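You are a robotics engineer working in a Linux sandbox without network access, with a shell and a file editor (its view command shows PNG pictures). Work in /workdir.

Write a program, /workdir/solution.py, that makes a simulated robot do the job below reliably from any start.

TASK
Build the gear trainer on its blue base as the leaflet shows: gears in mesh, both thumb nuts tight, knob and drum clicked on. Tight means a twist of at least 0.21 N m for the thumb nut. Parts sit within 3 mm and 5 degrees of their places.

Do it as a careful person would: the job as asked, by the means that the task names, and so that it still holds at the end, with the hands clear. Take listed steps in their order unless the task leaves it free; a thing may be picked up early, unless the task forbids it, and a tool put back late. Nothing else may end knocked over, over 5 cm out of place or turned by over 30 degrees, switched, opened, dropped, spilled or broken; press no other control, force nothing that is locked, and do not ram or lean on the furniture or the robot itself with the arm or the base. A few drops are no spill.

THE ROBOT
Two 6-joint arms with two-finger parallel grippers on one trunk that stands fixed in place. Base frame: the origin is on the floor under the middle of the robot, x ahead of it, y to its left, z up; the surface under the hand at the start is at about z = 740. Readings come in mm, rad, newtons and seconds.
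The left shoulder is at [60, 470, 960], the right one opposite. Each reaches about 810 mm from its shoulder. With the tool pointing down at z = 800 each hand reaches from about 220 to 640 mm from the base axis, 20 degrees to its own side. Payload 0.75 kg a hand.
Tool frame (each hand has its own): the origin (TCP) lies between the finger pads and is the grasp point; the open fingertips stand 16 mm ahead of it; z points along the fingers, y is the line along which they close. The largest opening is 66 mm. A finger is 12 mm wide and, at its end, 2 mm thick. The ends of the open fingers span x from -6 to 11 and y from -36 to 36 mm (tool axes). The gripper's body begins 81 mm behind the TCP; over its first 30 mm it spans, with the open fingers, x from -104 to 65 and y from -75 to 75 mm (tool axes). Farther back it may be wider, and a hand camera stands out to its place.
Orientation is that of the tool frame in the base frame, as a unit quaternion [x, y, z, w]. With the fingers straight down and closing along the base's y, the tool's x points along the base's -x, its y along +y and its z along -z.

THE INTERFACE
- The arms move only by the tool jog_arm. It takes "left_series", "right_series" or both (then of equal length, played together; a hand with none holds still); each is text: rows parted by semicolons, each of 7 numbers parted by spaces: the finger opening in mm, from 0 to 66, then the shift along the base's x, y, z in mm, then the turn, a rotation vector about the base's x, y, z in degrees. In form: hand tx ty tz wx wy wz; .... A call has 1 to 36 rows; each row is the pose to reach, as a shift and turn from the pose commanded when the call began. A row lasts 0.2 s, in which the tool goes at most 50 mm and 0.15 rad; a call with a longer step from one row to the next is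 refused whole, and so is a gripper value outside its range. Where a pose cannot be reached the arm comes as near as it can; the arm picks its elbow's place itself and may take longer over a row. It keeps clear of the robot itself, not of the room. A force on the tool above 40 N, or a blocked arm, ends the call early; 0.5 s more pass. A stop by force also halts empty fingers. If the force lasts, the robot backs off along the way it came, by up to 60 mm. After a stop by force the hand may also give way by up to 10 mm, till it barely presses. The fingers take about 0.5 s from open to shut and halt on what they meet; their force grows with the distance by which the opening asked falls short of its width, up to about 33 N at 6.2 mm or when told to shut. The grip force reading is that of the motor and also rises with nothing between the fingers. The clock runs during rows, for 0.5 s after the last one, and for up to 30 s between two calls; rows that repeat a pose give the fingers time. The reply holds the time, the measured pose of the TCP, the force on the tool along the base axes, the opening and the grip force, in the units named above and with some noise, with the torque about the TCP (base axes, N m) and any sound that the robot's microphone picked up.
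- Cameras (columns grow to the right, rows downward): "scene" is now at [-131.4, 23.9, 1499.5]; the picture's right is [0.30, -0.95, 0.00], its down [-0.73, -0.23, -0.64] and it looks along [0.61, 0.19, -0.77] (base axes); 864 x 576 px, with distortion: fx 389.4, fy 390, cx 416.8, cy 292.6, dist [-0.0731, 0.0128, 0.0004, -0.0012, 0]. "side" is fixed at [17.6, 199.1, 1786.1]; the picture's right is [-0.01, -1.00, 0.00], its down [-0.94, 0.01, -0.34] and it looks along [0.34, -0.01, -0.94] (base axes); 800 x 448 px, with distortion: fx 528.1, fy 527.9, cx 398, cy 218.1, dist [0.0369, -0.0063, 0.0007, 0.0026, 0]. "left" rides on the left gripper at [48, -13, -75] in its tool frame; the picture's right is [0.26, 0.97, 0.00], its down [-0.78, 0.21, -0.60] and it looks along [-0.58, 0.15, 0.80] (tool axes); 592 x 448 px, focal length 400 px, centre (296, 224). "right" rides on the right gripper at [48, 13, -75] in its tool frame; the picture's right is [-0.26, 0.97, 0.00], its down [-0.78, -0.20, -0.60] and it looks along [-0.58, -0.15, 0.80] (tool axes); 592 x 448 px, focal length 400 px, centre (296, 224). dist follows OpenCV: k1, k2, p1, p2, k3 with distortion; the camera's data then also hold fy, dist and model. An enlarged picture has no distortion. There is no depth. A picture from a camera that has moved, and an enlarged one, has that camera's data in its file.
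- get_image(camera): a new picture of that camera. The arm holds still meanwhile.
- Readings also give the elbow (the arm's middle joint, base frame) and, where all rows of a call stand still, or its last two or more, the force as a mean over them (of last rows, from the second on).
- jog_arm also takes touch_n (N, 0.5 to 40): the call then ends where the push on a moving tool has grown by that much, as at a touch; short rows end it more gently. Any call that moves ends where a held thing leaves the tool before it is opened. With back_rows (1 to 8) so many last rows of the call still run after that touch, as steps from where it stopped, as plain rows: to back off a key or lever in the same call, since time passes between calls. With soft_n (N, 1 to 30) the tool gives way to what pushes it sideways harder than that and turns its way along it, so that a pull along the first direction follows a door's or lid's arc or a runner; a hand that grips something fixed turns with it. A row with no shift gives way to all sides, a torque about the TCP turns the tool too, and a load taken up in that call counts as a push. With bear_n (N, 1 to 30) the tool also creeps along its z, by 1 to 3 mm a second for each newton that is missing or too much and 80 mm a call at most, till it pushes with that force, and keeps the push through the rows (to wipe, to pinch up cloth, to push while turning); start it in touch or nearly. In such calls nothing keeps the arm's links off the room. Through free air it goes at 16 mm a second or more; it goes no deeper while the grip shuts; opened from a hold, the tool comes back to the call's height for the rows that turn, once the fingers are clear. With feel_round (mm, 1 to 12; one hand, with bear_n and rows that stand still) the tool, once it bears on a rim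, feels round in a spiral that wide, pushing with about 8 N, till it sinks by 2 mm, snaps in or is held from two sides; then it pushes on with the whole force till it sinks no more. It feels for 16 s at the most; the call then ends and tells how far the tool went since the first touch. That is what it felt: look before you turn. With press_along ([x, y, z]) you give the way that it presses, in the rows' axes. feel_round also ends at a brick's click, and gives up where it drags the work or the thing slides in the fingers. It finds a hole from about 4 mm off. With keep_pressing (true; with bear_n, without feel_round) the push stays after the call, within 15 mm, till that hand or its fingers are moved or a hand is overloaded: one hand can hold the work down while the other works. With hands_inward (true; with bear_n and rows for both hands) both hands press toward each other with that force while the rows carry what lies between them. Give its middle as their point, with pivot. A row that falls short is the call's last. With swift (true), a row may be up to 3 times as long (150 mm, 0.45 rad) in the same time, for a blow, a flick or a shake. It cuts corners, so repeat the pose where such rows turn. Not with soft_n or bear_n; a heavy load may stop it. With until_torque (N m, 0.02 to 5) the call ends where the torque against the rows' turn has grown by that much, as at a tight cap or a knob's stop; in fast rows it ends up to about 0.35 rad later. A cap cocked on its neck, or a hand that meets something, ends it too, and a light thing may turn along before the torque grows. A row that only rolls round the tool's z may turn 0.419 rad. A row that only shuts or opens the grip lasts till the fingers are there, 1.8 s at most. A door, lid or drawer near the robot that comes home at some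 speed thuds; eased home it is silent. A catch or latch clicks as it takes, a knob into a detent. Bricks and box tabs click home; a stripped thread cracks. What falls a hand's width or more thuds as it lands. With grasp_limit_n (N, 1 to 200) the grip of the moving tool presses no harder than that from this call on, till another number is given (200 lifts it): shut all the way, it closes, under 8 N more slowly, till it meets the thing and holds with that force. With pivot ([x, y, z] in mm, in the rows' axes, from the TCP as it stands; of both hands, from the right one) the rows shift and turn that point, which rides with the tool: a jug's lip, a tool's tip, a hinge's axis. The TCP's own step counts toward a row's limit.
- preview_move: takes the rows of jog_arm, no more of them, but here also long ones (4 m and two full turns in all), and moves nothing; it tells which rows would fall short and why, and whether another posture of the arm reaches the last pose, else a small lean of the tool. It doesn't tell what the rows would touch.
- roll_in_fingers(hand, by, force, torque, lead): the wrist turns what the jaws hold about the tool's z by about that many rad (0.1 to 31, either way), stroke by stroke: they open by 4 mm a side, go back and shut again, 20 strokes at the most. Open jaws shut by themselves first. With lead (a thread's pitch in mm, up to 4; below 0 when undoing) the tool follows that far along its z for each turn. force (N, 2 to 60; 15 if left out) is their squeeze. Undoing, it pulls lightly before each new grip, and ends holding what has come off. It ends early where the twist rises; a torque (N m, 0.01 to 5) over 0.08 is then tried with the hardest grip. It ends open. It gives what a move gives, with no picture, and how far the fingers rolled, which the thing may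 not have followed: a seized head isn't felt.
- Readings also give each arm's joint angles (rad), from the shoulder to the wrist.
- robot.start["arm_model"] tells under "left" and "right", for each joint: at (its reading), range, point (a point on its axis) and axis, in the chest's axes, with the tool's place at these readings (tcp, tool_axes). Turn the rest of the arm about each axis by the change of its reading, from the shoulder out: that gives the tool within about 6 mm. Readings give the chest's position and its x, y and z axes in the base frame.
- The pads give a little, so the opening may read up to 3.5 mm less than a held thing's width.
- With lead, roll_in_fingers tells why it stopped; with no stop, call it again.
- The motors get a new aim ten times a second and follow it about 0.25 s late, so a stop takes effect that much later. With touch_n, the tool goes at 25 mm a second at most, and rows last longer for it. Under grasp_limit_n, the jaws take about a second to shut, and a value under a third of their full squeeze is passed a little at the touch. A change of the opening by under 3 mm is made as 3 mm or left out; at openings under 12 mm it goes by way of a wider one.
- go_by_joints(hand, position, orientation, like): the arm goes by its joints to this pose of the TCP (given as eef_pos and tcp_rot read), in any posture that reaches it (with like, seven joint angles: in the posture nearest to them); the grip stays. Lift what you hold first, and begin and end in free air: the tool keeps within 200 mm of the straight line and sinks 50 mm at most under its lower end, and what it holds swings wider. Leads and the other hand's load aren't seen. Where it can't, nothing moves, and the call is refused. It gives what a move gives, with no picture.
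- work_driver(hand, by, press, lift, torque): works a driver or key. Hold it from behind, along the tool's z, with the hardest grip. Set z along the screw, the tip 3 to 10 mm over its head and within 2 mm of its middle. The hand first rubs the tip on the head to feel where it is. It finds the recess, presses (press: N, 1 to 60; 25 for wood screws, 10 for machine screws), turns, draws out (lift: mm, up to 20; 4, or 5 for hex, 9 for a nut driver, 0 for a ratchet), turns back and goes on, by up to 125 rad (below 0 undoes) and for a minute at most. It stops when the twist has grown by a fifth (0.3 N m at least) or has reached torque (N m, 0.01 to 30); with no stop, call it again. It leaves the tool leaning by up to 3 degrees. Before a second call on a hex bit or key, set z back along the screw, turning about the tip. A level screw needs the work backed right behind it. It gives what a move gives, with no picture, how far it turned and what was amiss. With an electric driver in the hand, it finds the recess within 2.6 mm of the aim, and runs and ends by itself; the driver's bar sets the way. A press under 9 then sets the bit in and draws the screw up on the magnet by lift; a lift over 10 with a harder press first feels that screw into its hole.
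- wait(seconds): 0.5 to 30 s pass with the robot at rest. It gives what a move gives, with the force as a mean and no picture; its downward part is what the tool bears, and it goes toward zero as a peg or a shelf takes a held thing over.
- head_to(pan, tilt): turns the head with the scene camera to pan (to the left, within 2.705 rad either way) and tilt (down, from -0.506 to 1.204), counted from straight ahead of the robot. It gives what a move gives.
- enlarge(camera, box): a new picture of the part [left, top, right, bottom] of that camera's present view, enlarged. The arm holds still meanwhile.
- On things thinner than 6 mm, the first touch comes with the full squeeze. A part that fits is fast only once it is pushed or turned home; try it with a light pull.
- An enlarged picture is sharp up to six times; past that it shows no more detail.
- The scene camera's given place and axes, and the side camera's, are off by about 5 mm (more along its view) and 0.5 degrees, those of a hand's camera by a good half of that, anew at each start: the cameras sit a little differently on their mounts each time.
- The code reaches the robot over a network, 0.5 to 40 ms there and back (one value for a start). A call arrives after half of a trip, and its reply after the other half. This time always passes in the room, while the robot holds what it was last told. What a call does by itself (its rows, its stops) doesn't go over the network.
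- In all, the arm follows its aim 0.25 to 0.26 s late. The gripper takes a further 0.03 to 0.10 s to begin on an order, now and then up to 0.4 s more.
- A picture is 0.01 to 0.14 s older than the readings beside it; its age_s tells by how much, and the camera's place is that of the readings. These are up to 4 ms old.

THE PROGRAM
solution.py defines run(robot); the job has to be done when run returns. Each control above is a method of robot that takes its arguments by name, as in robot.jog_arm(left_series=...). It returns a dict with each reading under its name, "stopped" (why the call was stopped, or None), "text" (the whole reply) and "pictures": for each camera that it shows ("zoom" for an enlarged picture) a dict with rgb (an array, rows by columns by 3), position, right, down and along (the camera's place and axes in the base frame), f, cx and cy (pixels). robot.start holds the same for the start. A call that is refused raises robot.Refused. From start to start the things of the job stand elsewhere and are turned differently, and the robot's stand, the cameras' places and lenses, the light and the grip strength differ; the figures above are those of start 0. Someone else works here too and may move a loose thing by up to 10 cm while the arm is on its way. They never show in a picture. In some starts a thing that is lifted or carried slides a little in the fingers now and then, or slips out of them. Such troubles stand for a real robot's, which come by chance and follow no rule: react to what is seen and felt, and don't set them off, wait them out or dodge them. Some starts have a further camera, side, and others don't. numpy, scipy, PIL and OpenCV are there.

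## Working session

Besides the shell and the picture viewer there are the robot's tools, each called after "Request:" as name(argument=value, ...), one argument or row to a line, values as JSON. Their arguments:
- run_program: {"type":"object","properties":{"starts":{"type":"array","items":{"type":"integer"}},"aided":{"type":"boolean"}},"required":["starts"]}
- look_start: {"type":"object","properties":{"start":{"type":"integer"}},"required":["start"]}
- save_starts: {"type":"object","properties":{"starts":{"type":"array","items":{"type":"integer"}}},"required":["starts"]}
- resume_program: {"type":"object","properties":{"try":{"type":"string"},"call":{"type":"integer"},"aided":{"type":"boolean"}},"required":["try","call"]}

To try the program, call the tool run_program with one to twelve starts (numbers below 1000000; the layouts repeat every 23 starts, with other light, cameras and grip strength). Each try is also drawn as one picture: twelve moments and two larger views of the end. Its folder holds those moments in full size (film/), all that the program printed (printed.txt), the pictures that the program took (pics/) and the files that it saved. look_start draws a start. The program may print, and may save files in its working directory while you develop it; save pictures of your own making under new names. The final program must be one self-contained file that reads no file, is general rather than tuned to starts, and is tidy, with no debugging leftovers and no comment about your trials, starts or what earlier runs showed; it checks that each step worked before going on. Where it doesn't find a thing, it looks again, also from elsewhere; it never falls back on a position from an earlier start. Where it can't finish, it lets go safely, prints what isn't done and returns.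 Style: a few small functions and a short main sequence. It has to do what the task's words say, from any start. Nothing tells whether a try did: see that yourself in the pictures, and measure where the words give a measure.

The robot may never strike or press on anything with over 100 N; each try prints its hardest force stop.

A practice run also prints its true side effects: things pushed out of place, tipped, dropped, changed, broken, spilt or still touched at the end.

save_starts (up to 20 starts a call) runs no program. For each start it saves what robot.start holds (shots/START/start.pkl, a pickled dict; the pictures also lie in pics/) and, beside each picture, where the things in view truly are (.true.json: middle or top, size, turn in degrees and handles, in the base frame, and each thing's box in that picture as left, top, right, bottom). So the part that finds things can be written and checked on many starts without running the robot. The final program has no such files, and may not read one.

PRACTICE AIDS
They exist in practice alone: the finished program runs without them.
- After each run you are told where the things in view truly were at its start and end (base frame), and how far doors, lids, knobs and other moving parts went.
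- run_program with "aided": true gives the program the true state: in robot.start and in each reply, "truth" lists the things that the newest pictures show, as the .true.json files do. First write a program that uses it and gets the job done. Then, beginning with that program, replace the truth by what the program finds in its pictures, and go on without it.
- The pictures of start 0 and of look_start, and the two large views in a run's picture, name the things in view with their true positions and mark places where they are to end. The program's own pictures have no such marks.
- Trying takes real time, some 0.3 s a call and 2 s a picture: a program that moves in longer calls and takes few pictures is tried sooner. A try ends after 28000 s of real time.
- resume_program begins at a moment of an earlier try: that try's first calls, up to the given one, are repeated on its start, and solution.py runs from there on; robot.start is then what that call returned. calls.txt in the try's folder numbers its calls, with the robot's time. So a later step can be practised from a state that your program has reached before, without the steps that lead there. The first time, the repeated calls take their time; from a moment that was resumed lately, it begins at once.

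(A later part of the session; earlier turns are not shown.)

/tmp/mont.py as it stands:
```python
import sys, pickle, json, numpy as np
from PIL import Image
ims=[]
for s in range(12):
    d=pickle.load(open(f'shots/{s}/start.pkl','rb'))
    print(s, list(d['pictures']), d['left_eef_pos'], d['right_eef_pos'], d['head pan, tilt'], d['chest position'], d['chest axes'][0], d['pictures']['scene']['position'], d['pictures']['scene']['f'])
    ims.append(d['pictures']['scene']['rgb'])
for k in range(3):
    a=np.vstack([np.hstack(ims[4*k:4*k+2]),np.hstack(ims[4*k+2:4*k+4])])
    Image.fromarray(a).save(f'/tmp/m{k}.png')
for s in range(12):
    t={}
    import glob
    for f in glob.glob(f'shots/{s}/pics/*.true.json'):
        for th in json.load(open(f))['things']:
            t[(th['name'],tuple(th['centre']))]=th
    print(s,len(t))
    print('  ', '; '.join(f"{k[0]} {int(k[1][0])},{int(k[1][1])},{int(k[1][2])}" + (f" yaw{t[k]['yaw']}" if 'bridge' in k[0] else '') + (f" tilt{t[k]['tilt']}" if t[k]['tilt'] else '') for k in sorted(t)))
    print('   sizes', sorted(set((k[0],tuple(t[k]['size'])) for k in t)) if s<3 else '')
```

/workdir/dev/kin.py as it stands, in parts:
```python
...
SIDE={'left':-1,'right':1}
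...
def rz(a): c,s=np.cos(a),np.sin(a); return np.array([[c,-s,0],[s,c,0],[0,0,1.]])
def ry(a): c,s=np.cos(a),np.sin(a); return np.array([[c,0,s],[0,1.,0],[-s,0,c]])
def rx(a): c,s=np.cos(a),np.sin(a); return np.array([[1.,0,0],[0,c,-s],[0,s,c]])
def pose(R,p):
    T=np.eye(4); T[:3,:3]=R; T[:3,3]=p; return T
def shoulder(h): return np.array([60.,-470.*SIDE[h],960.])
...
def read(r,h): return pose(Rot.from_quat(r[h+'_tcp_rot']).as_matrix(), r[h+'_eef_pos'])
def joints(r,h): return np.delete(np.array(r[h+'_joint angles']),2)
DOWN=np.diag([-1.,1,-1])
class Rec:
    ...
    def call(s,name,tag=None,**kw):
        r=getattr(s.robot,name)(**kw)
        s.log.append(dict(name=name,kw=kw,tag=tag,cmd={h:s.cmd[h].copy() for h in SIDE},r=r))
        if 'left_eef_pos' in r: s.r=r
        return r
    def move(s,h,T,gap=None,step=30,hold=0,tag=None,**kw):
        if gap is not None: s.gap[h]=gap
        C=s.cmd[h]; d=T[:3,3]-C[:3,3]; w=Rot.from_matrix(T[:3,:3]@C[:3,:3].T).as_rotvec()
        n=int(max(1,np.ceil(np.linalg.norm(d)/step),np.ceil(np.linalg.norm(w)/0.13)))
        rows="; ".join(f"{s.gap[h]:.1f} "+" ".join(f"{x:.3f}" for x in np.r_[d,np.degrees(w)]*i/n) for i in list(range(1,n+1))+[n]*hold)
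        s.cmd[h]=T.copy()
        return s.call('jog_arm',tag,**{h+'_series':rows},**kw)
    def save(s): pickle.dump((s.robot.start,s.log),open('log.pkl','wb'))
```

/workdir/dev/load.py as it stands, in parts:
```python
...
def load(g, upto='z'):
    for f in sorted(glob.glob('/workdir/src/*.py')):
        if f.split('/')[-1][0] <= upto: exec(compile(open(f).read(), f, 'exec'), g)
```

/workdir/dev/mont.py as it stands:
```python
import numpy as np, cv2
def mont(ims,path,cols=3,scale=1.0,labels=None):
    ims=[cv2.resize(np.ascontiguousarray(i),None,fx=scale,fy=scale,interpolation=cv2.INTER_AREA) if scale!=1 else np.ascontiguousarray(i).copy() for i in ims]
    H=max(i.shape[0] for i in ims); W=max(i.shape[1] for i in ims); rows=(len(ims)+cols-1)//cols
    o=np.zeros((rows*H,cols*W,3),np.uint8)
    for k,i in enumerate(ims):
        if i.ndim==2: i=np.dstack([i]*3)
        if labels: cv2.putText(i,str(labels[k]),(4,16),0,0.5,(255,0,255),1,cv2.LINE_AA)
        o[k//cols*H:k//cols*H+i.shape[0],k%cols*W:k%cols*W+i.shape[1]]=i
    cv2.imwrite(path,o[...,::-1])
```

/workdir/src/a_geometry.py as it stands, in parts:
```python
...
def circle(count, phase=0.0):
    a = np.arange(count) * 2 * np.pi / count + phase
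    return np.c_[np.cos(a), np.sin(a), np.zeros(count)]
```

```bash
cd /workdir; cat dev/cal3.py dev/calib.py solution.py; ls runs/* | head -80; ls shots/0 shots/0/pics
```

```text
import sys; sys.path.insert(0,'/workdir/dev')
from cal2 import *
def bush(p):
    R,H,r,z,b,c,cb=p
    return Shape().turned([(b,5),(b,cb),(b+cb,0),(r-c,0),(r,c),(r,z),(R-c,z),(R,z+c),(R,H-c),(R-c,H),(b+cb,H),(b,H-cb),(b,H-5)],'brass')
def shaft(H,r,c,hr,h0,h1,hc): return Shape().turned([(0,0),(r-c,0),(r,c),(r,h0),(hr-hc,h0),(hr,h0+hc),(hr,h1-hc),(hr-hc,h1),(r,h1),(r,H-c),(r-c,H),(0,H)],'steel')
def gear(s,n,lo,hi,t):
    pitch=1.5*n; tooth=np.array([(t[0],-t[1]),(t[2],-t[1]),(t[3],-t[4]),(t[3],t[4]),(t[2],t[1]),(t[0],t[1])])+(pitch,0)
    rim=np.concatenate([o*tooth[:,:1]+np.cross(Z,o)*tooth[:,1:] for o in circle(n,t[5] if len(t)>5 else 0)])
    for h,nn in ((lo,-Z),(hi,Z)): s.outline(rim+h*Z,nn,4.0)
    return s.drum(pitch+1,lo,hi)
def green(p): return gear(shaft(*p[:7]),20,p[7],p[8],p[9:])
def red(p): return gear(shaft(*p[:7]),12,p[7],p[8],p[9:])
def white(p): return gear(gear(shaft(*p[:7]),20,p[7],p[8],p[11:16]),12,p[9],p[10],p[11:])
def nut(p):
    R,H,r,z,b,c,cb=p; return bush(p)
def cap(p):
    R,H,z,r,c=p; return Shape().turned([(0,0),(R-c,0),(R,c),(R,z-c),(R-c,z),(r,z+c),(r,H-c),(r-c,H),(0,H)],'x')
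def pillar(p):
    R,H,b,c,cb=p; return Shape().turned([(b,5),(b,cb),(b+cb,0),(R-c,0),(R,c),(R,H-c),(R-c,H),(b+cb,H),(b,H-cb),(b,H-5)],'black')
def bridge(p):
    L,W,H,r,c,sy,sr,sp=p; s=Shape().box((-W,-L,0),(W,L,H),3.0)
    for y,rr in ((-sy,sr),(-sp,r),(0,r),(sp,r),(sy,sr)): s.hole((0,y,H),rr,c)
    return s
sh=[85,6,1,9,16,52,.8]; tt=[-3.5,1.8,0,2.5,.8]
K={'brass bush':(bush,[13,17,8.8,9,6.2,.7,1],[0,1]),'green gear shaft':(green,sh+[34,44]+tt,[0]),'red gear shaft':(red,sh+[19,29]+tt,[0]),'white gear shaft':(white,[72]+sh[1:]+[19,29,34,44]+tt+[0],[0]),
 'thumb nut':(nut,[14,14,9,4,4,.7,1],[0,1]),'output drum':(cap,[16,17,13,15,.6],[0,1]),'hand knob':(cap,[21,17,13,20,.6],[0,1]),'spacer pillar':(pillar,[10,43,4.3,.6,1],[0,1]),'bearing bridge':(bridge,[120,18,10,9.2,1,104,4.3,48],[0,2])}
import json
truth=json.load(open('shots/0/pics/000_scene.true.json'))['things']
views=[]
dq={'left':rad([-0.75,-0.59,-0.04,1.62,1.17,-0.55]),'right':np.zeros(6)}
for run in ('005','006','007','008'):
    st,log=pickle.load(open(f'runs/{run}_start0/log.pkl','rb')); M={h:mount(st,h) for h in HANDS}
    for l in log:
        if l['name']=='jog_arm': r=l['r']
        if l['name'] in('get_image','enlarge') and l['kw']['camera'] in HANDS and l['tag'][0]=='part':
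            h=l['kw']['camera']; T=shift(-1,0,-2)@kin.fk(h,kin.joints(r,h)+dq[h]); views.append((run,View(list(l['r']['pictures'].values())[0],T@M[h]),[(hand(66),T)]))
ims=[]
for name,(mk,p0,fixed) in K.items():
    p0=np.array(p0,float); S=mk(p0); D=[]
    for t in truth:
        if t['name']!=name: continue
        F0=pose(turn(Z*rad(t['yaw']+90)) if 'bridge' in name else None,t['centre'][:2]+[740]); c=np.array(t['centre'])
        for run,v,bl in views:
            if 'white' in name and run=='005': continue
            if not v.inside(v.pixels(c),30) or v.scale(c)<2 or hidden(v.eye,c[None],bl)[0]: continue
            best=[]
            for ph in (range(0,30,3) if 'gear' in name else [0]):
                F=F0@spin(Z,ph); a,s_=slide(v,S,F,12*v.scale(c),2,bl); best.append((a,shift(*(v.frame[:3,:2]@s_/v.scale(c)))@F))
            a,F=max(best,key=lambda b:b[0]); F,ag=fit([v],S,F,[5,5,5,1,1,10],bl,reaches=(8,6,4,3,2))
            if ag>0.2: D.append((v,F,bl,c,ag))
    n=len(p0)
    def build(p):
        s=mk(p[:n]); return [(v,s,nudged(F,p[n+6*i:n+6*i+6],c),bl) for i,(v,F,bl,c,ag) in enumerate(D)]
    sig=np.r_[[1.5]*n,np.tile([4,4,4,.015,.015,.05],len(D))]; sig[fixed]=.001
    if 'white' in name: sig[n-1]=.1
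    print(name,len(D),[round(d[4],2) for d in D])
    p,sd=refine(globals(),build,np.r_[p0,np.zeros(6*len(D))],sig,(10,8,6,5,4,3,2,1.5,1.2)); print('  ',p[:n],'\n  ',sd[:n])
    it=build(p); order=np.argsort([-d[0].scale(d[3]) for d in D])
    for i in order[:2 if 'gear' in name else 1]:
        v=D[i][0]; a=overlay(globals(),v,[it[i][1:3]],it[i][3]); u=np.clip(v.pixels(D[i][3]).astype(int),(200,180),v.size-(200,180)); ims.append(a[u[1]-180:u[1]+180,u[0]-200:u[0]+200])
mont(ims,'/tmp/a.png',4)
import numpy as np
def refine(g, build, p0, sig, reaches=(5,4,3,2,1.5,1.2,1.2), verbose=True):
    """build(p) -> list of (view, shape, frame, blockers). numeric jacobian on all params"""
    p=np.array(p0,float); sig=np.array(sig,float)
    def pix(items):
        out=[]
        for v,s,f,b in items:
            eye=g['apply'](np.linalg.inv(f),v.eye); pcs=[s.edges[:,:2]]
            for foot,r,h in s.rods:
                t=(eye-foot)*(1,1,0); c=r/max(np.linalg.norm(t),r); hs=np.linspace(0.1,0.9,8)[:,None]*h*g['Z']
                for sg in (-1,1):
                    o=g['unit'](t)*c+sg*np.cross(g['Z'],g['unit'](t))*np.sqrt(1-c*c)
                    pcs.append(np.stack(np.broadcast_arrays(foot+o*r+hs,g['Z']),1))
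            e=np.concatenate(pcs); out.append((e,)+g['project_edges'](v,e,f))
        return out
    for reach in reaches:
        items=build(p); base=pix(items); keep=[]; err=[]; clr=[]
        for (v,s,f,b),(e,P,uv,n) in zip(items,base):
            eye=g['apply'](np.linalg.inv(f),v.eye)
            face=np.ones(len(e),bool); face[:len(s.edges)]=np.einsum('nij,nj->ni',s.edges[:,2:],g['unit'](eye-s.edges[:,0])).max(1)>0.08
            k=face&v.inside(uv)&~g['hidden'](v.eye,P,[(s,f)])&~g['hidden'](v.eye,P,b,0.7); keep.append(k)
            if k.sum():
                a,c=g['nearest_edges'](v,uv[k],n[k],reach); err.append(a); clr.append(c)
        err=np.concatenate(err); clr=np.concatenate(clr); J=np.zeros((len(err),len(p)))
        for i in range(len(p)):
            for d in (1e-3*sig[i],-1e-3*sig[i]):
                q=p.copy(); q[i]+=d
                try:
                    J[:,i]=np.concatenate([((b2[2]-b1[2])*b1[3]).sum(1)[k] for b1,b2,k in zip(base,pix(build(q)),keep)])/d; break
                except ValueError: pass
        st=np.zeros(len(p))
        for w in (reach,reach*.6,reach*.5):
            W=clr/(1+((err-J@st)/w)**2)**2/(4*reach); H=J.T*W@J+np.diag(sig**-2)
            st=np.linalg.solve(H,J.T*W@err+(p0-p)/sig**2)
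        p+=st
    if verbose: print('agree',np.mean(clr*np.exp(-((err-J@st)/1.2)**2)).round(2),'n',len(err))
    return p,np.sqrt(np.diag(np.linalg.inv(H)))
import sys; sys.path.insert(0,'/workdir/dev')
from kin import *
def tool(h,p,yaw=0,lean=0,roll=0):
    d=np.array(p)-shoulder(h); az=np.arctan2(d[1],d[0])
    return pose(rz(az)@ry(-np.radians(lean))@rx(np.radians(roll))@rz(np.radians(yaw))@DOWN,p)
def run(robot):
    b=Rec(robot)
    for h in SIDE: b.cmd[h][:3,:3]=DOWN
    b.move('right',pose(DOWN,[300,-520,1000]))
    b.move('left',pose(DOWN,[300,520,1000]))
    for h in ('left','right'):
        s=SIDE[h]
        for r,lean in ((300,0),(420,0),(520,0),(570,0),(620,20),(690,40)):
            T=tool(h,[60+r*.6,-s*(470-r*.8),885],0,lean); b.move(h,T,hold=1); q0=ik(h,T)
            sg=np.array([1,1,-1,1,1,1]); amp=np.array([.012,.04,.035,.025,.025,.025])
            for k,a in enumerate((-1,0,1,0,-1,-.75,-.5,-.25,0,.25,.5)):
                b.move(h,fk(h,q0+sg*amp*a),step=8,tag=(h,r,k))
        b.move(h,pose(DOWN,[300,-520*SIDE[h],1000]))
    b.save()
runs/002_start0:
calls.txt
film
film.png
pics
printed.txt
solution.py

runs/003_start0:
calls.txt
film
film.png
pics
printed.txt
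solution.py

runs/004_start0:
calls.txt
film
film.png
log.pkl
pics
printed.txt
solution.py

runs/005_start0:
calls.txt
film
film.png
log.pkl
pics
printed.txt
solution.py

runs/006_start0:
calls.txt
film
film.png
log.pkl
pics
printed.txt
solution.py

runs/007_start0:
calls.txt
film
film.png
log.pkl
pics
printed.txt
solution.py

runs/008_start0:
calls.txt
film
film.png
log.pkl
pics
printed.txt
solution.py

runs/009_start4:
calls.txt
film
film.png
log.pkl
pics
printed.txt
solution.py

runs/009_start5:
calls.txt
film
film.png
log.pkl
pics
printed.txt
solution.py

runs/009_start7:
shots/0:
pics
start.pkl

shots/0/pics:
000_left.json
000_left.png
000_left.true.json
000_right.json
000_right.png
000_right.true.json
000_scene.json
000_scene.png
000_scene.true.json
000_side.json
000_side.png
000_side.true.json
```

View /workdir/start0/pics/000_scene.png

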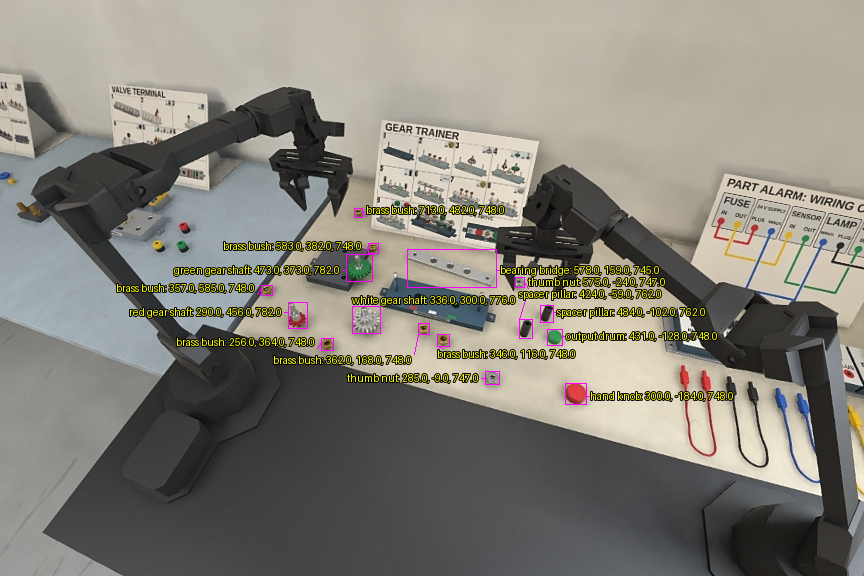

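View /workdir/start0/pics/000_side.png

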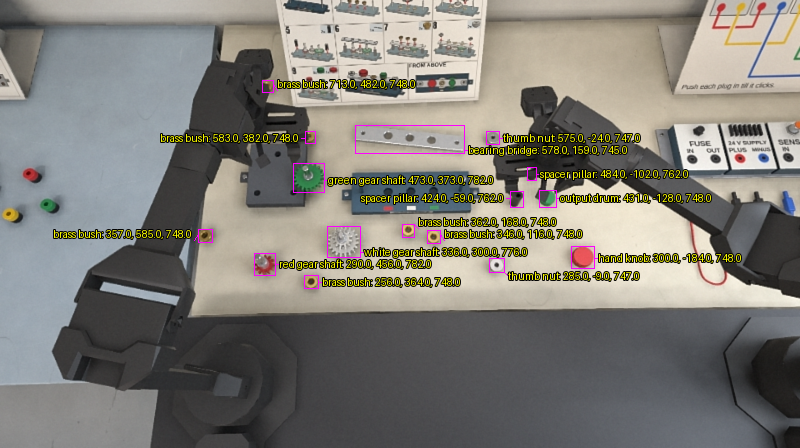

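```bash
cd /workdir; python - <<'E'
import json,pickle,numpy as np,cv2,sys
sys.path.insert(0,'dev')
from mont import mont
ims=[]
for s in range(12):
    d=pickle.load(open(f'shots/{s}/start.pkl','rb')); p=d['pictures']['scene']
    xs=np.arange(800,150,-1.6); ys=np.arange(700,-700,-1.6)
    P=np.stack(np.broadcast_arrays(xs[:,None],ys[None,:],745.),-1)
    R=np.array([p['right'],p['down'],p['along']]); Yc=(P-p['position'])@R.T
    K=np.array([[p['f'],0,p['cx']],[0,p['fy'],p['cy']],[0,0,1]])
    uv=cv2.projectPoints(Yc.reshape(-1,3),np.zeros(3),np.zeros(3),K,np.array(p['dist']))[0].reshape(len(xs),len(ys),2).astype(np.float32)
    im=cv2.remap(p['rgb'],uv[...,0],uv[...,1],cv2.INTER_CUBIC)
    th={}
    for c in ('scene','side','left','right'):
        try:
            for t in json.load(open(f'shots/{s}/pics/000_{c}.true.json'))['things']: th[(t['name'],tuple(t['centre']))]=t
        except FileNotFoundError: pass
    for t in th.values():
        c=t['centre']; u=(int((700-c[1])/1.6),int((800-c[0])/1.6))
        cv2.putText(im,t['name'].split()[0][:3]+(f" {t['tilt']}" if t.get('tilt',0)>3 else ''),(u[0]+8,u[1]),0,0.4,(255,0,255),1)
    for y in (470,-470): cv2.circle(im,(int((700-y)/1.6),int((800-60)/1.6)),int(585/1.6),(0,160,255),1)
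    ims.append(im)
mont(ims[:6],'/tmp/a.png',2,labels=range(6)); mont(ims[6:],'/tmp/b.png',2,labels=range(6,12))
E
```

```text
(no output)
```

View /tmp/a.png

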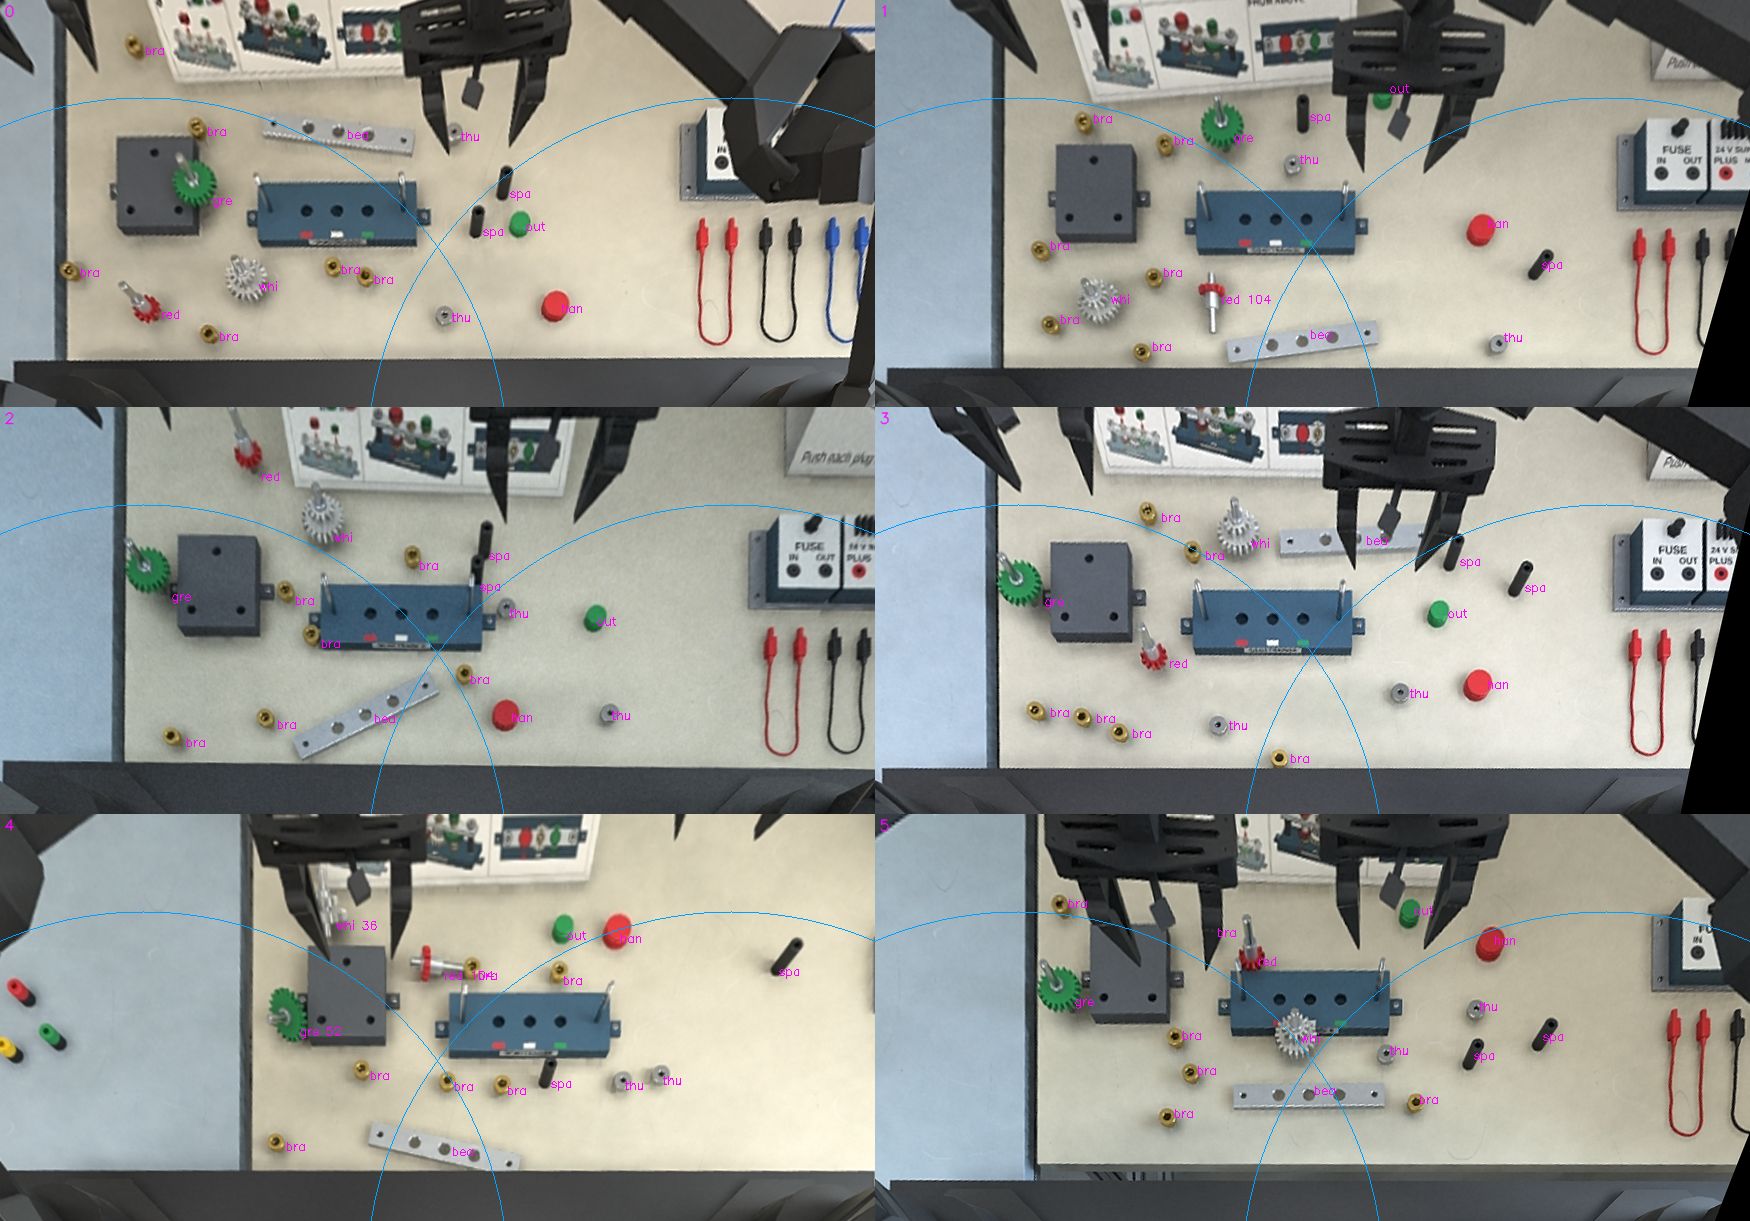

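View /tmp/b.png

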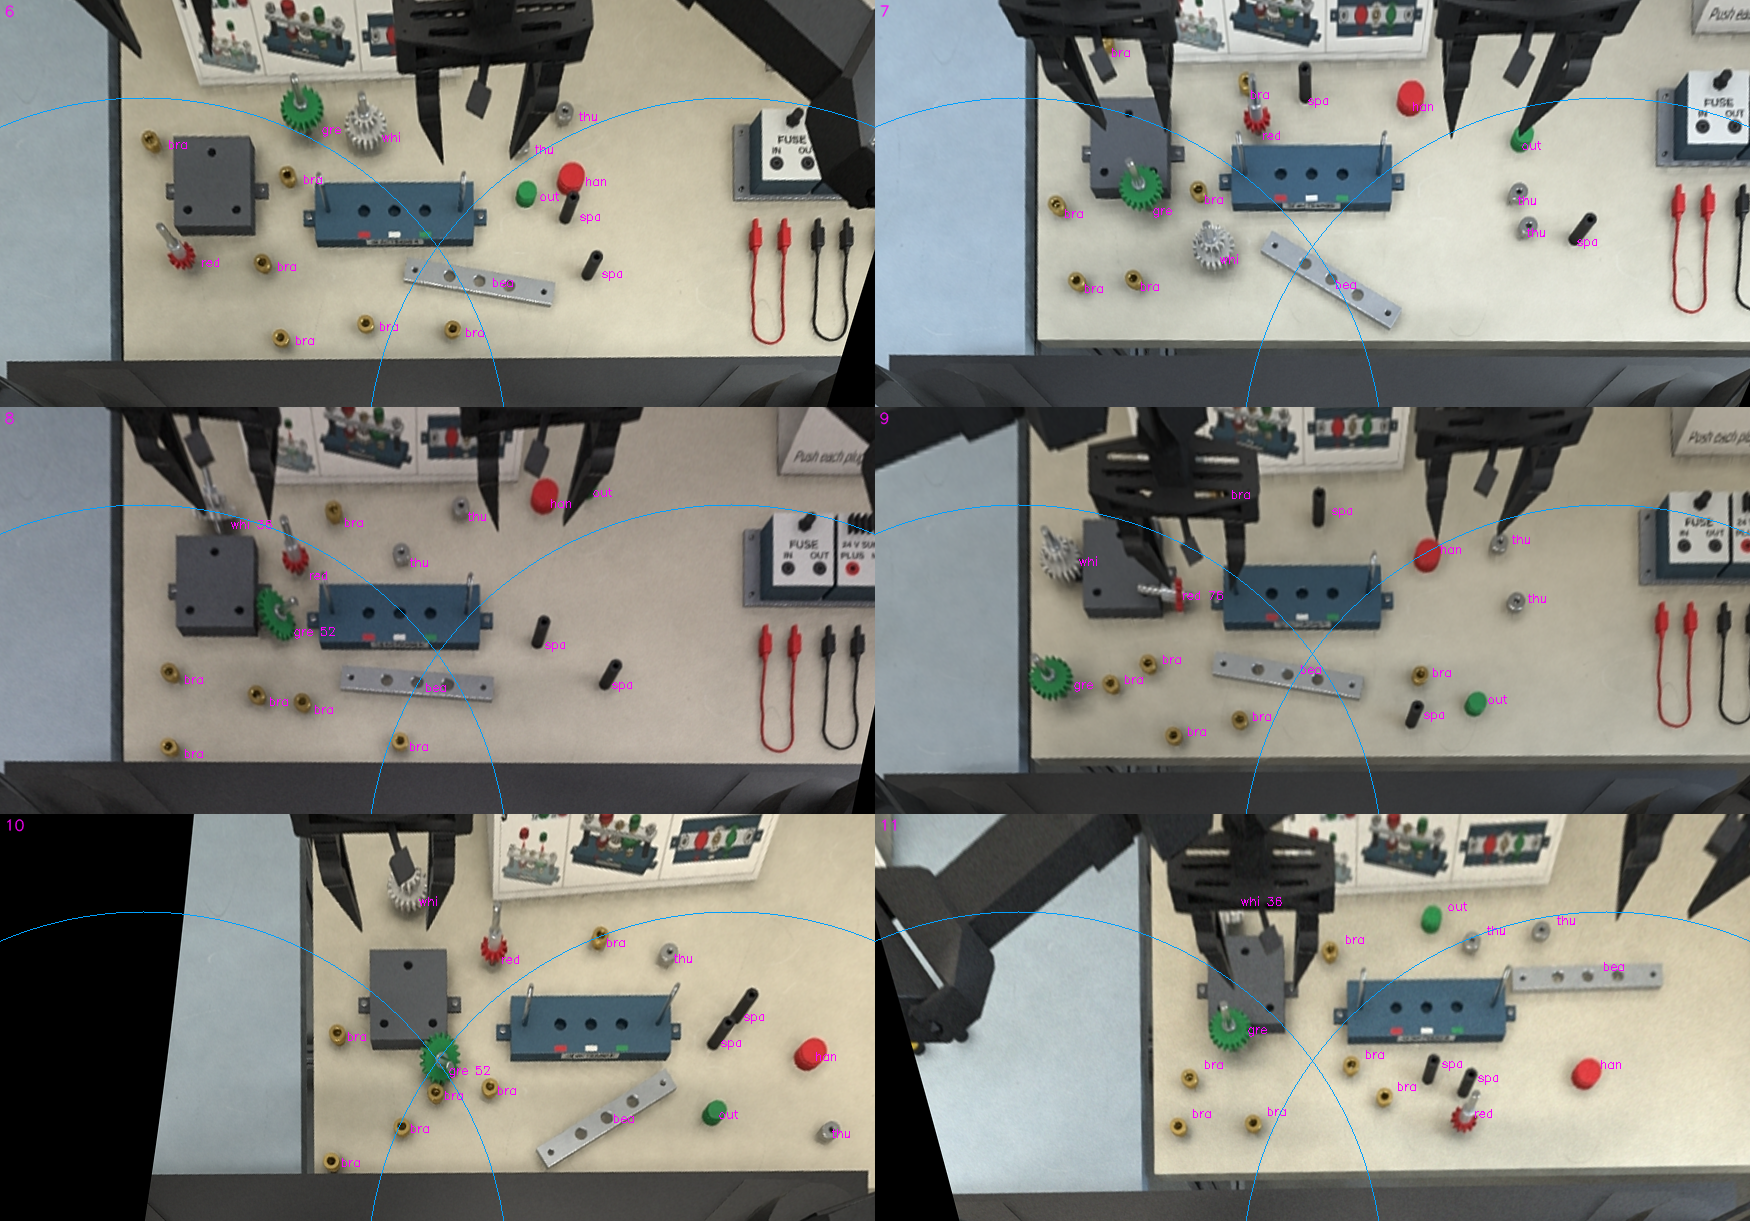

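```bash
cd /workdir; ls runs; python - <<'E'
import sys,pickle,glob,numpy as np
sys.path.insert(0,'dev'); from kin import *
np.set_printoptions(linewidth=200,suppress=True,precision=1)
def est(r,h):
    q=joints(r,h); T=read(r,h)
    for _ in range(2):
        F=fk(h,q); J=jac(h,q)
        e=np.r_[T[:3,3]-F[:3,3],Rot.from_matrix(T[:3,:3]@F[:3,:3].T).as_rotvec()]
        W=np.r_[[1/.08]*3,[1/.0007]*3]
        A=np.r_[J*W[:,None],np.eye(6)/.00035]; b=np.r_[e*W,(joints(r,h)-q)/.00035]
        q=q+np.linalg.lstsq(A,b,rcond=None)[0]
    return q
for run in sorted(glob.glob('runs/010*'))[:1]:
    st,log=pickle.load(open(run+'/log.pkl','rb'))
    for l in log:
        if l['tag'] and l['tag'][0]=='left' and l['tag'][1] in (420,570,690):
            h=l['tag'][0]; q=est(l['r'],h); c=ik(h,l['cmd'][h])
            if l['tag'][2]==0: q0=q; print()
            w=np.r_[np.array(l['r'][h+'_contact_force'])*1e-3,l['r'][h+'_ft_torque']]
            print(l['tag'],(q-q0)*1e3,(c-q)*1e3,np.round(jac(h,q).T@w,2).tolist())
E
```

```text
002_start0
003_start0
004_start0
005_start0
006_start0
007_start0
008_start0
009_start4
009_start5
009_start7
010_start2
010_start3

('left', 420, 0) [0. 0. 0. 0. 0. 0.] [  0.7 -17.5   4.8  -7.8 -16.6   4.8] [-0.02, 0.43, -2.69, 0.13, -1.83, 0.08]
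('left', 420, 1) [  5.2  12.8 -20.4  19.1  15.9  16. ] [ 7.5  9.7 -9.7 -1.9 -7.5 13.8] [-0.37, 0.49, 2.94, -0.27, 1.59, -0.02]
('left', 420, 2) [ 23.1  58.5 -61.7  40.1  45.6  52.6] [  1.6   4.   -3.5   2.  -12.2   2.1] [0.08, 0.19, 2.24, -0.08, 1.3, -0.01]
('left', 420, 3) [ 11.8  44.  -40.7  24.2  29.8  23. ] [  0.9 -21.5  10.5  -7.1 -21.4   6.8] [-0.41, 0.51, -2.87, -0.0, -1.98, 0.08]
('left', 420, 4) [ 1.7  1.8 -4.1  1.1  3.7  1.8] [ -1.1 -19.3   8.9  -9.  -20.2   2.9] [0.29, 0.32, -3.01, 0.23, -2.01, 0.07]
('left', 420, 5) [ 1.8  0.6 -2.3 -1.8  3.7  3.7] [  1.9  -8.1  -1.7   0.2 -14.    7.3] [0.13, 0.98, 0.75, 0.19, -0.03, 0.05]
('left', 420, 6) [ 3.3  0.8 -4.8  5.1  5.2 10.8] [ 3.4  1.7 -7.9 -0.4 -9.3  6.5] [0.17, 0.67, 2.09, -0.01, 0.97, -0.03]
('left', 420, 7) [  7.5   7.4 -16.4  10.1  17.6  20.9] [  2.2   5.   -5.    0.8 -15.4   2.6] [-0.2, 0.56, 2.69, -0.18, 1.51, -0.03]
('left', 420, 8) [  8.   17.7 -22.9  19.   17.9  19.8] [ 4.6  4.7 -7.3 -1.9 -9.5 10. ] [-0.12, 0.86, 3.07, -0.08, 1.53, -0.04]
('left', 420, 9) [ 11.9  31.1 -37.3  22.   27.8  28.1] [  3.8   1.4  -1.7   1.4 -13.1   7.9] [-0.31, 0.76, 3.26, -0.24, 1.72, -0.05]
('left', 420, 10) [ 15.1  35.6 -38.3  31.1  28.4  34.8] [ 3.6  6.9 -9.4 -1.4 -7.4  7.5] [-0.08, 0.4, 2.82, -0.18, 1.7, -0.07]

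('left', 570, 0) [0. 0. 0. 0. 0. 0.] [ -0.2 -39.8  14.8  -6.1 -17.1  -1.6] [0.24, -0.08, -3.24, 0.21, -3.5, 0.05]
('left', 570, 1) [  7.9   8.1 -29.9  19.   26.4  13.7] [  3.9  -7.9   9.8  -0.  -18.5   9.7] [0.03, 2.46, 4.47, -0.08, 3.46, -0.01]
('left', 570, 2) [ 19.6  37.4 -44.6  42.   35.2  40.7] [  4.2   2.8 -10.5   1.9  -2.3   7.7] [0.21, 1.03, 2.68, -0.07, 2.51, -0.02]
('left', 570, 3) [ 12.   37.7 -41.1  26.   28.8  18.5] [ -0.3 -37.5  21.   -7.  -20.9   4.9] [-0.34, -1.38, -4.2, 0.03, -3.85, -0.01]
('left', 570, 4) [ 1.2  3.4 -5.2 -1.9  4.2 -2.2] [ -1.5 -43.2  20.1  -4.2 -21.3   0.7] [0.26, 0.17, -2.91, 0.18, -3.3, 0.01]
('left', 570, 5) [ 0.9  3.7 -2.1 -2.  -0.6 -2.3] [  1.9 -33.5   8.2   2.2 -10.2   7. ] [0.07, -1.31, -4.78, -0.08, -4.4, 0.02]
('left', 570, 6) [ 1.   2.5 -3.3 10.6  2.6  2.4] [  4.8 -22.3   0.6  -4.2  -7.1   8.5] [-0.43, 1.15, 0.6, -0.27, -0.1, -0.02]
('left', 570, 7) [ 6.   2.5 -3.2 11.8  0.7  9.6] [  2.7 -12.3  -8.2   0.9   1.    7.6] [-0.32, -0.34, -0.97, -0.24, -0.83, -0.03]
('left', 570, 8) [  9.    2.8 -10.1  13.8   9.5  20.2] [  2.8  -2.6 -10.1   5.1  -1.6   3.2] [-0.34, 2.51, 4.38, -0.22, 3.28, -0.01]
('left', 570, 9) [ 11.   13.  -27.8  21.7  22.7  21.3] [ 3.7 -2.7 -1.1  3.5 -8.5  8.4] [0.02, 1.06, 2.9, -0.1, 2.61, -0.06]
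('left', 570, 10) [ 13.9  22.9 -33.2  29.4  24.9  30.8] [ 3.8 -2.6 -4.5  2.1 -4.4  5.1] [-0.82, 2.01, 4.38, -0.37, 3.65, -0.0]

('left', 690, 0) [0. 0. 0. 0. 0. 0.] [ -5.  -35.5   2.8  -0.9 -12.4  -5.8] [0.26, 0.43, -3.53, 0.16, -2.74, 0.13]
('left', 690, 1) [  4.7   4.5 -19.4  24.1  19.2   9.2] [  2.3   0.1 -12.8   0.   -6.6  10. ] [-0.15, 0.23, 2.88, -0.13, 2.13, -0.09]
('left', 690, 2) [ 14.7  50.5 -68.2  54.1  53.8  31.2] [  4.2  -6.    1.   -5.  -16.2  13. ] [-0.07, 1.43, 3.9, -0.18, 2.64, -0.1]
('left', 690, 3) [  8.5  42.7 -41.2  30.8  33.2  19.1] [ -1.5 -38.1   9.   -6.8 -20.6   0.1] [0.96, 0.5, -3.41, 0.33, -2.77, 0.11]
('left', 690, 4) [ -3.1  -1.   -2.    7.8   6.6 -13.8] [ -1.9 -34.5   4.8  -8.7 -19.1   8. ] [-0.24, 0.92, -3.11, 0.06, -2.56, 0.08]
('left', 690, 5) [-2.8 -1.3 -3.5 -0.3 10.   2.1] [  0.8 -24.2  -2.4   5.6 -16.2  -1.6] [0.01, 2.68, 2.2, 0.12, 0.83, 0.08]
('left', 690, 6) [-2.6 -1.4 -3.4 12.   7.1  2.1] [  3.6 -14.1 -11.3  -0.4  -7.    4.6] [-0.09, 1.47, 1.41, -0.12, 0.59, -0.1]
('left', 690, 7) [ 1.2 -1.  -7.  22.1  8.5  2.5] [  2.8  -4.5 -16.4  -4.3  -2.2  10.4] [-0.51, 0.75, 2.83, -0.24, 1.88, -0.12]
('left', 690, 8) [  1.9   6.4 -26.4  31.2  26.    2.3] [  5.1  -1.8  -5.8  -7.1 -13.4  16.9] [-0.13, 0.56, 3.2, -0.16, 2.27, -0.11]
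('left', 690, 9) [  5.   12.8 -29.5  33.4  26.9  16.3] [  5.    1.7 -11.5  -3.   -8.1   9.1] [-0.25, -0.2, 1.6, -0.15, 1.48, -0.08]
('left', 690, 10) [  8.4  27.3 -45.2  38.4  38.1  19.3] [  4.6  -2.8  -4.5  -1.8 -13.   12.4] [-0.83, 1.23, 3.44, -0.26, 2.32, -0.07]
```

```bash
cd /workdir; cat > solution.py <<'E'
import sys; sys.path.insert(0,'/workdir/dev')
from kin import *
def tool(h,p,yaw=0,lean=0,roll=0):
    d=np.array(p)-shoulder(h); az=np.arctan2(d[1],d[0])
    return pose(rz(az)@ry(-np.radians(lean))@rx(np.radians(roll))@rz(np.radians(yaw))@DOWN,p)
def run(robot):
    b=Rec(robot)
    for h in SIDE: b.cmd[h][:3,:3]=DOWN
    b.move('right',pose(DOWN,[300,-520,1000]))
    b.move('left',pose(DOWN,[300,520,1000]))
    h='left'; s=SIDE[h]
    for r,lean in ((480,0),(620,25)):
        T=tool(h,[60+r*.6,-s*(470-r*.8),905],0,lean); b.move(h,T,hold=1)
        for k in range(4): b.call('wait',('wait',r,k),seconds=0.5 if k<3 else 5)
        for k in range(3): b.move(h,T,tag=('same',r,k))
        for k in range(8):
            T=T.copy(); T[2,3]-=2; b.move(h,T,tag=('down2',r,k))
        for k in range(12):
            T=T.copy(); T[2,3]-=0.5; b.move(h,T,tag=('down.5',r,k))
        for k in range(12):
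            T=T.copy(); T[:3,3]+=np.array([.8,.6,0])*0.5; b.move(h,T,tag=('tan.5',r,k))
    b.save()
E
```

```text
(no output)
```

Request:
run_program(
  starts=[2],
)

```text
start 2: the program ran to its end; ended at 81 s after 82 calls; force stops 0; side effects: none; picture: runs/011_start2/film.png
truly, at the start (base frame, mm): brass bush middle [416.0, 200.0, 748.0], turned -61.0 degrees; brass bush middle [257.0, 416.0, 748.0], turned 90.0 degrees; brass bush middle [484.0, 241.0, 748.0], turned 59.0 degrees; brass bush middle [286.0, 270.0, 748.0], turned 35.0 degrees; brass bush middle [540.0, 44.0, 748.0], turned 55.0 degrees; brass bush middle [358.0, -38.0, 748.0], turned -80.0 degrees; red gear shaft middle [683.0, 296.0, 782.0], turned -129.0 degrees; white gear shaft middle [585.0, 180.0, 776.0], turned 15.0 degrees; green gear shaft middle [491.0, 439.0, 782.0], turned -29.0 degrees; bearing bridge middle [296.0, 116.0, 745.0], turned -64.0 degrees; spacer pillar middle [556.0, -68.0, 762.0], turned 38.0 degrees; spacer pillar middle [506.0, -55.0, 762.0], turned -77.0 degrees; thumb nut middle [300.0, -265.0, 747.0], turned 47.0 degrees; thumb nut middle [463.0, -103.0, 747.0], turned -4.0 degrees; hand knob middle [297.0, -104.0, 748.0], turned 37.0 degrees; output drum middle [450.0, -242.0, 748.0], turned 8.0 degrees
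truly, at the end (base frame, mm): brass bush middle [416.0, 200.0, 748.0], turned -61.0 degrees; brass bush middle [257.0, 416.0, 748.0], turned 90.0 degrees; brass bush middle [484.0, 241.0, 748.0], turned 59.0 degrees; brass bush middle [286.0, 270.0, 748.0], turned 35.0 degrees; brass bush middle [540.0, 44.0, 748.0], turned 55.0 degrees; brass bush middle [358.0, -38.0, 748.0], turned -80.0 degrees; red gear shaft middle [683.0, 296.0, 782.0], turned -129.0 degrees; white gear shaft middle [585.0, 180.0, 776.0], turned 15.0 degrees; green gear shaft middle [491.0, 439.0, 782.0], turned -29.0 degrees; bearing bridge middle [296.0, 116.0, 745.0], turned -64.0 degrees; spacer pillar middle [556.0, -68.0, 762.0], turned 38.0 degrees; spacer pillar middle [506.0, -55.0, 762.0], turned -77.0 degrees; thumb nut middle [300.0, -265.0, 747.0], turned 47.0 degrees; thumb nut middle [463.0, -103.0, 747.0], turned -4.0 degrees; hand knob middle [297.0, -104.0, 748.0], turned 37.0 degrees; output drum middle [450.0, -242.0, 748.0], turned 8.0 degrees
```

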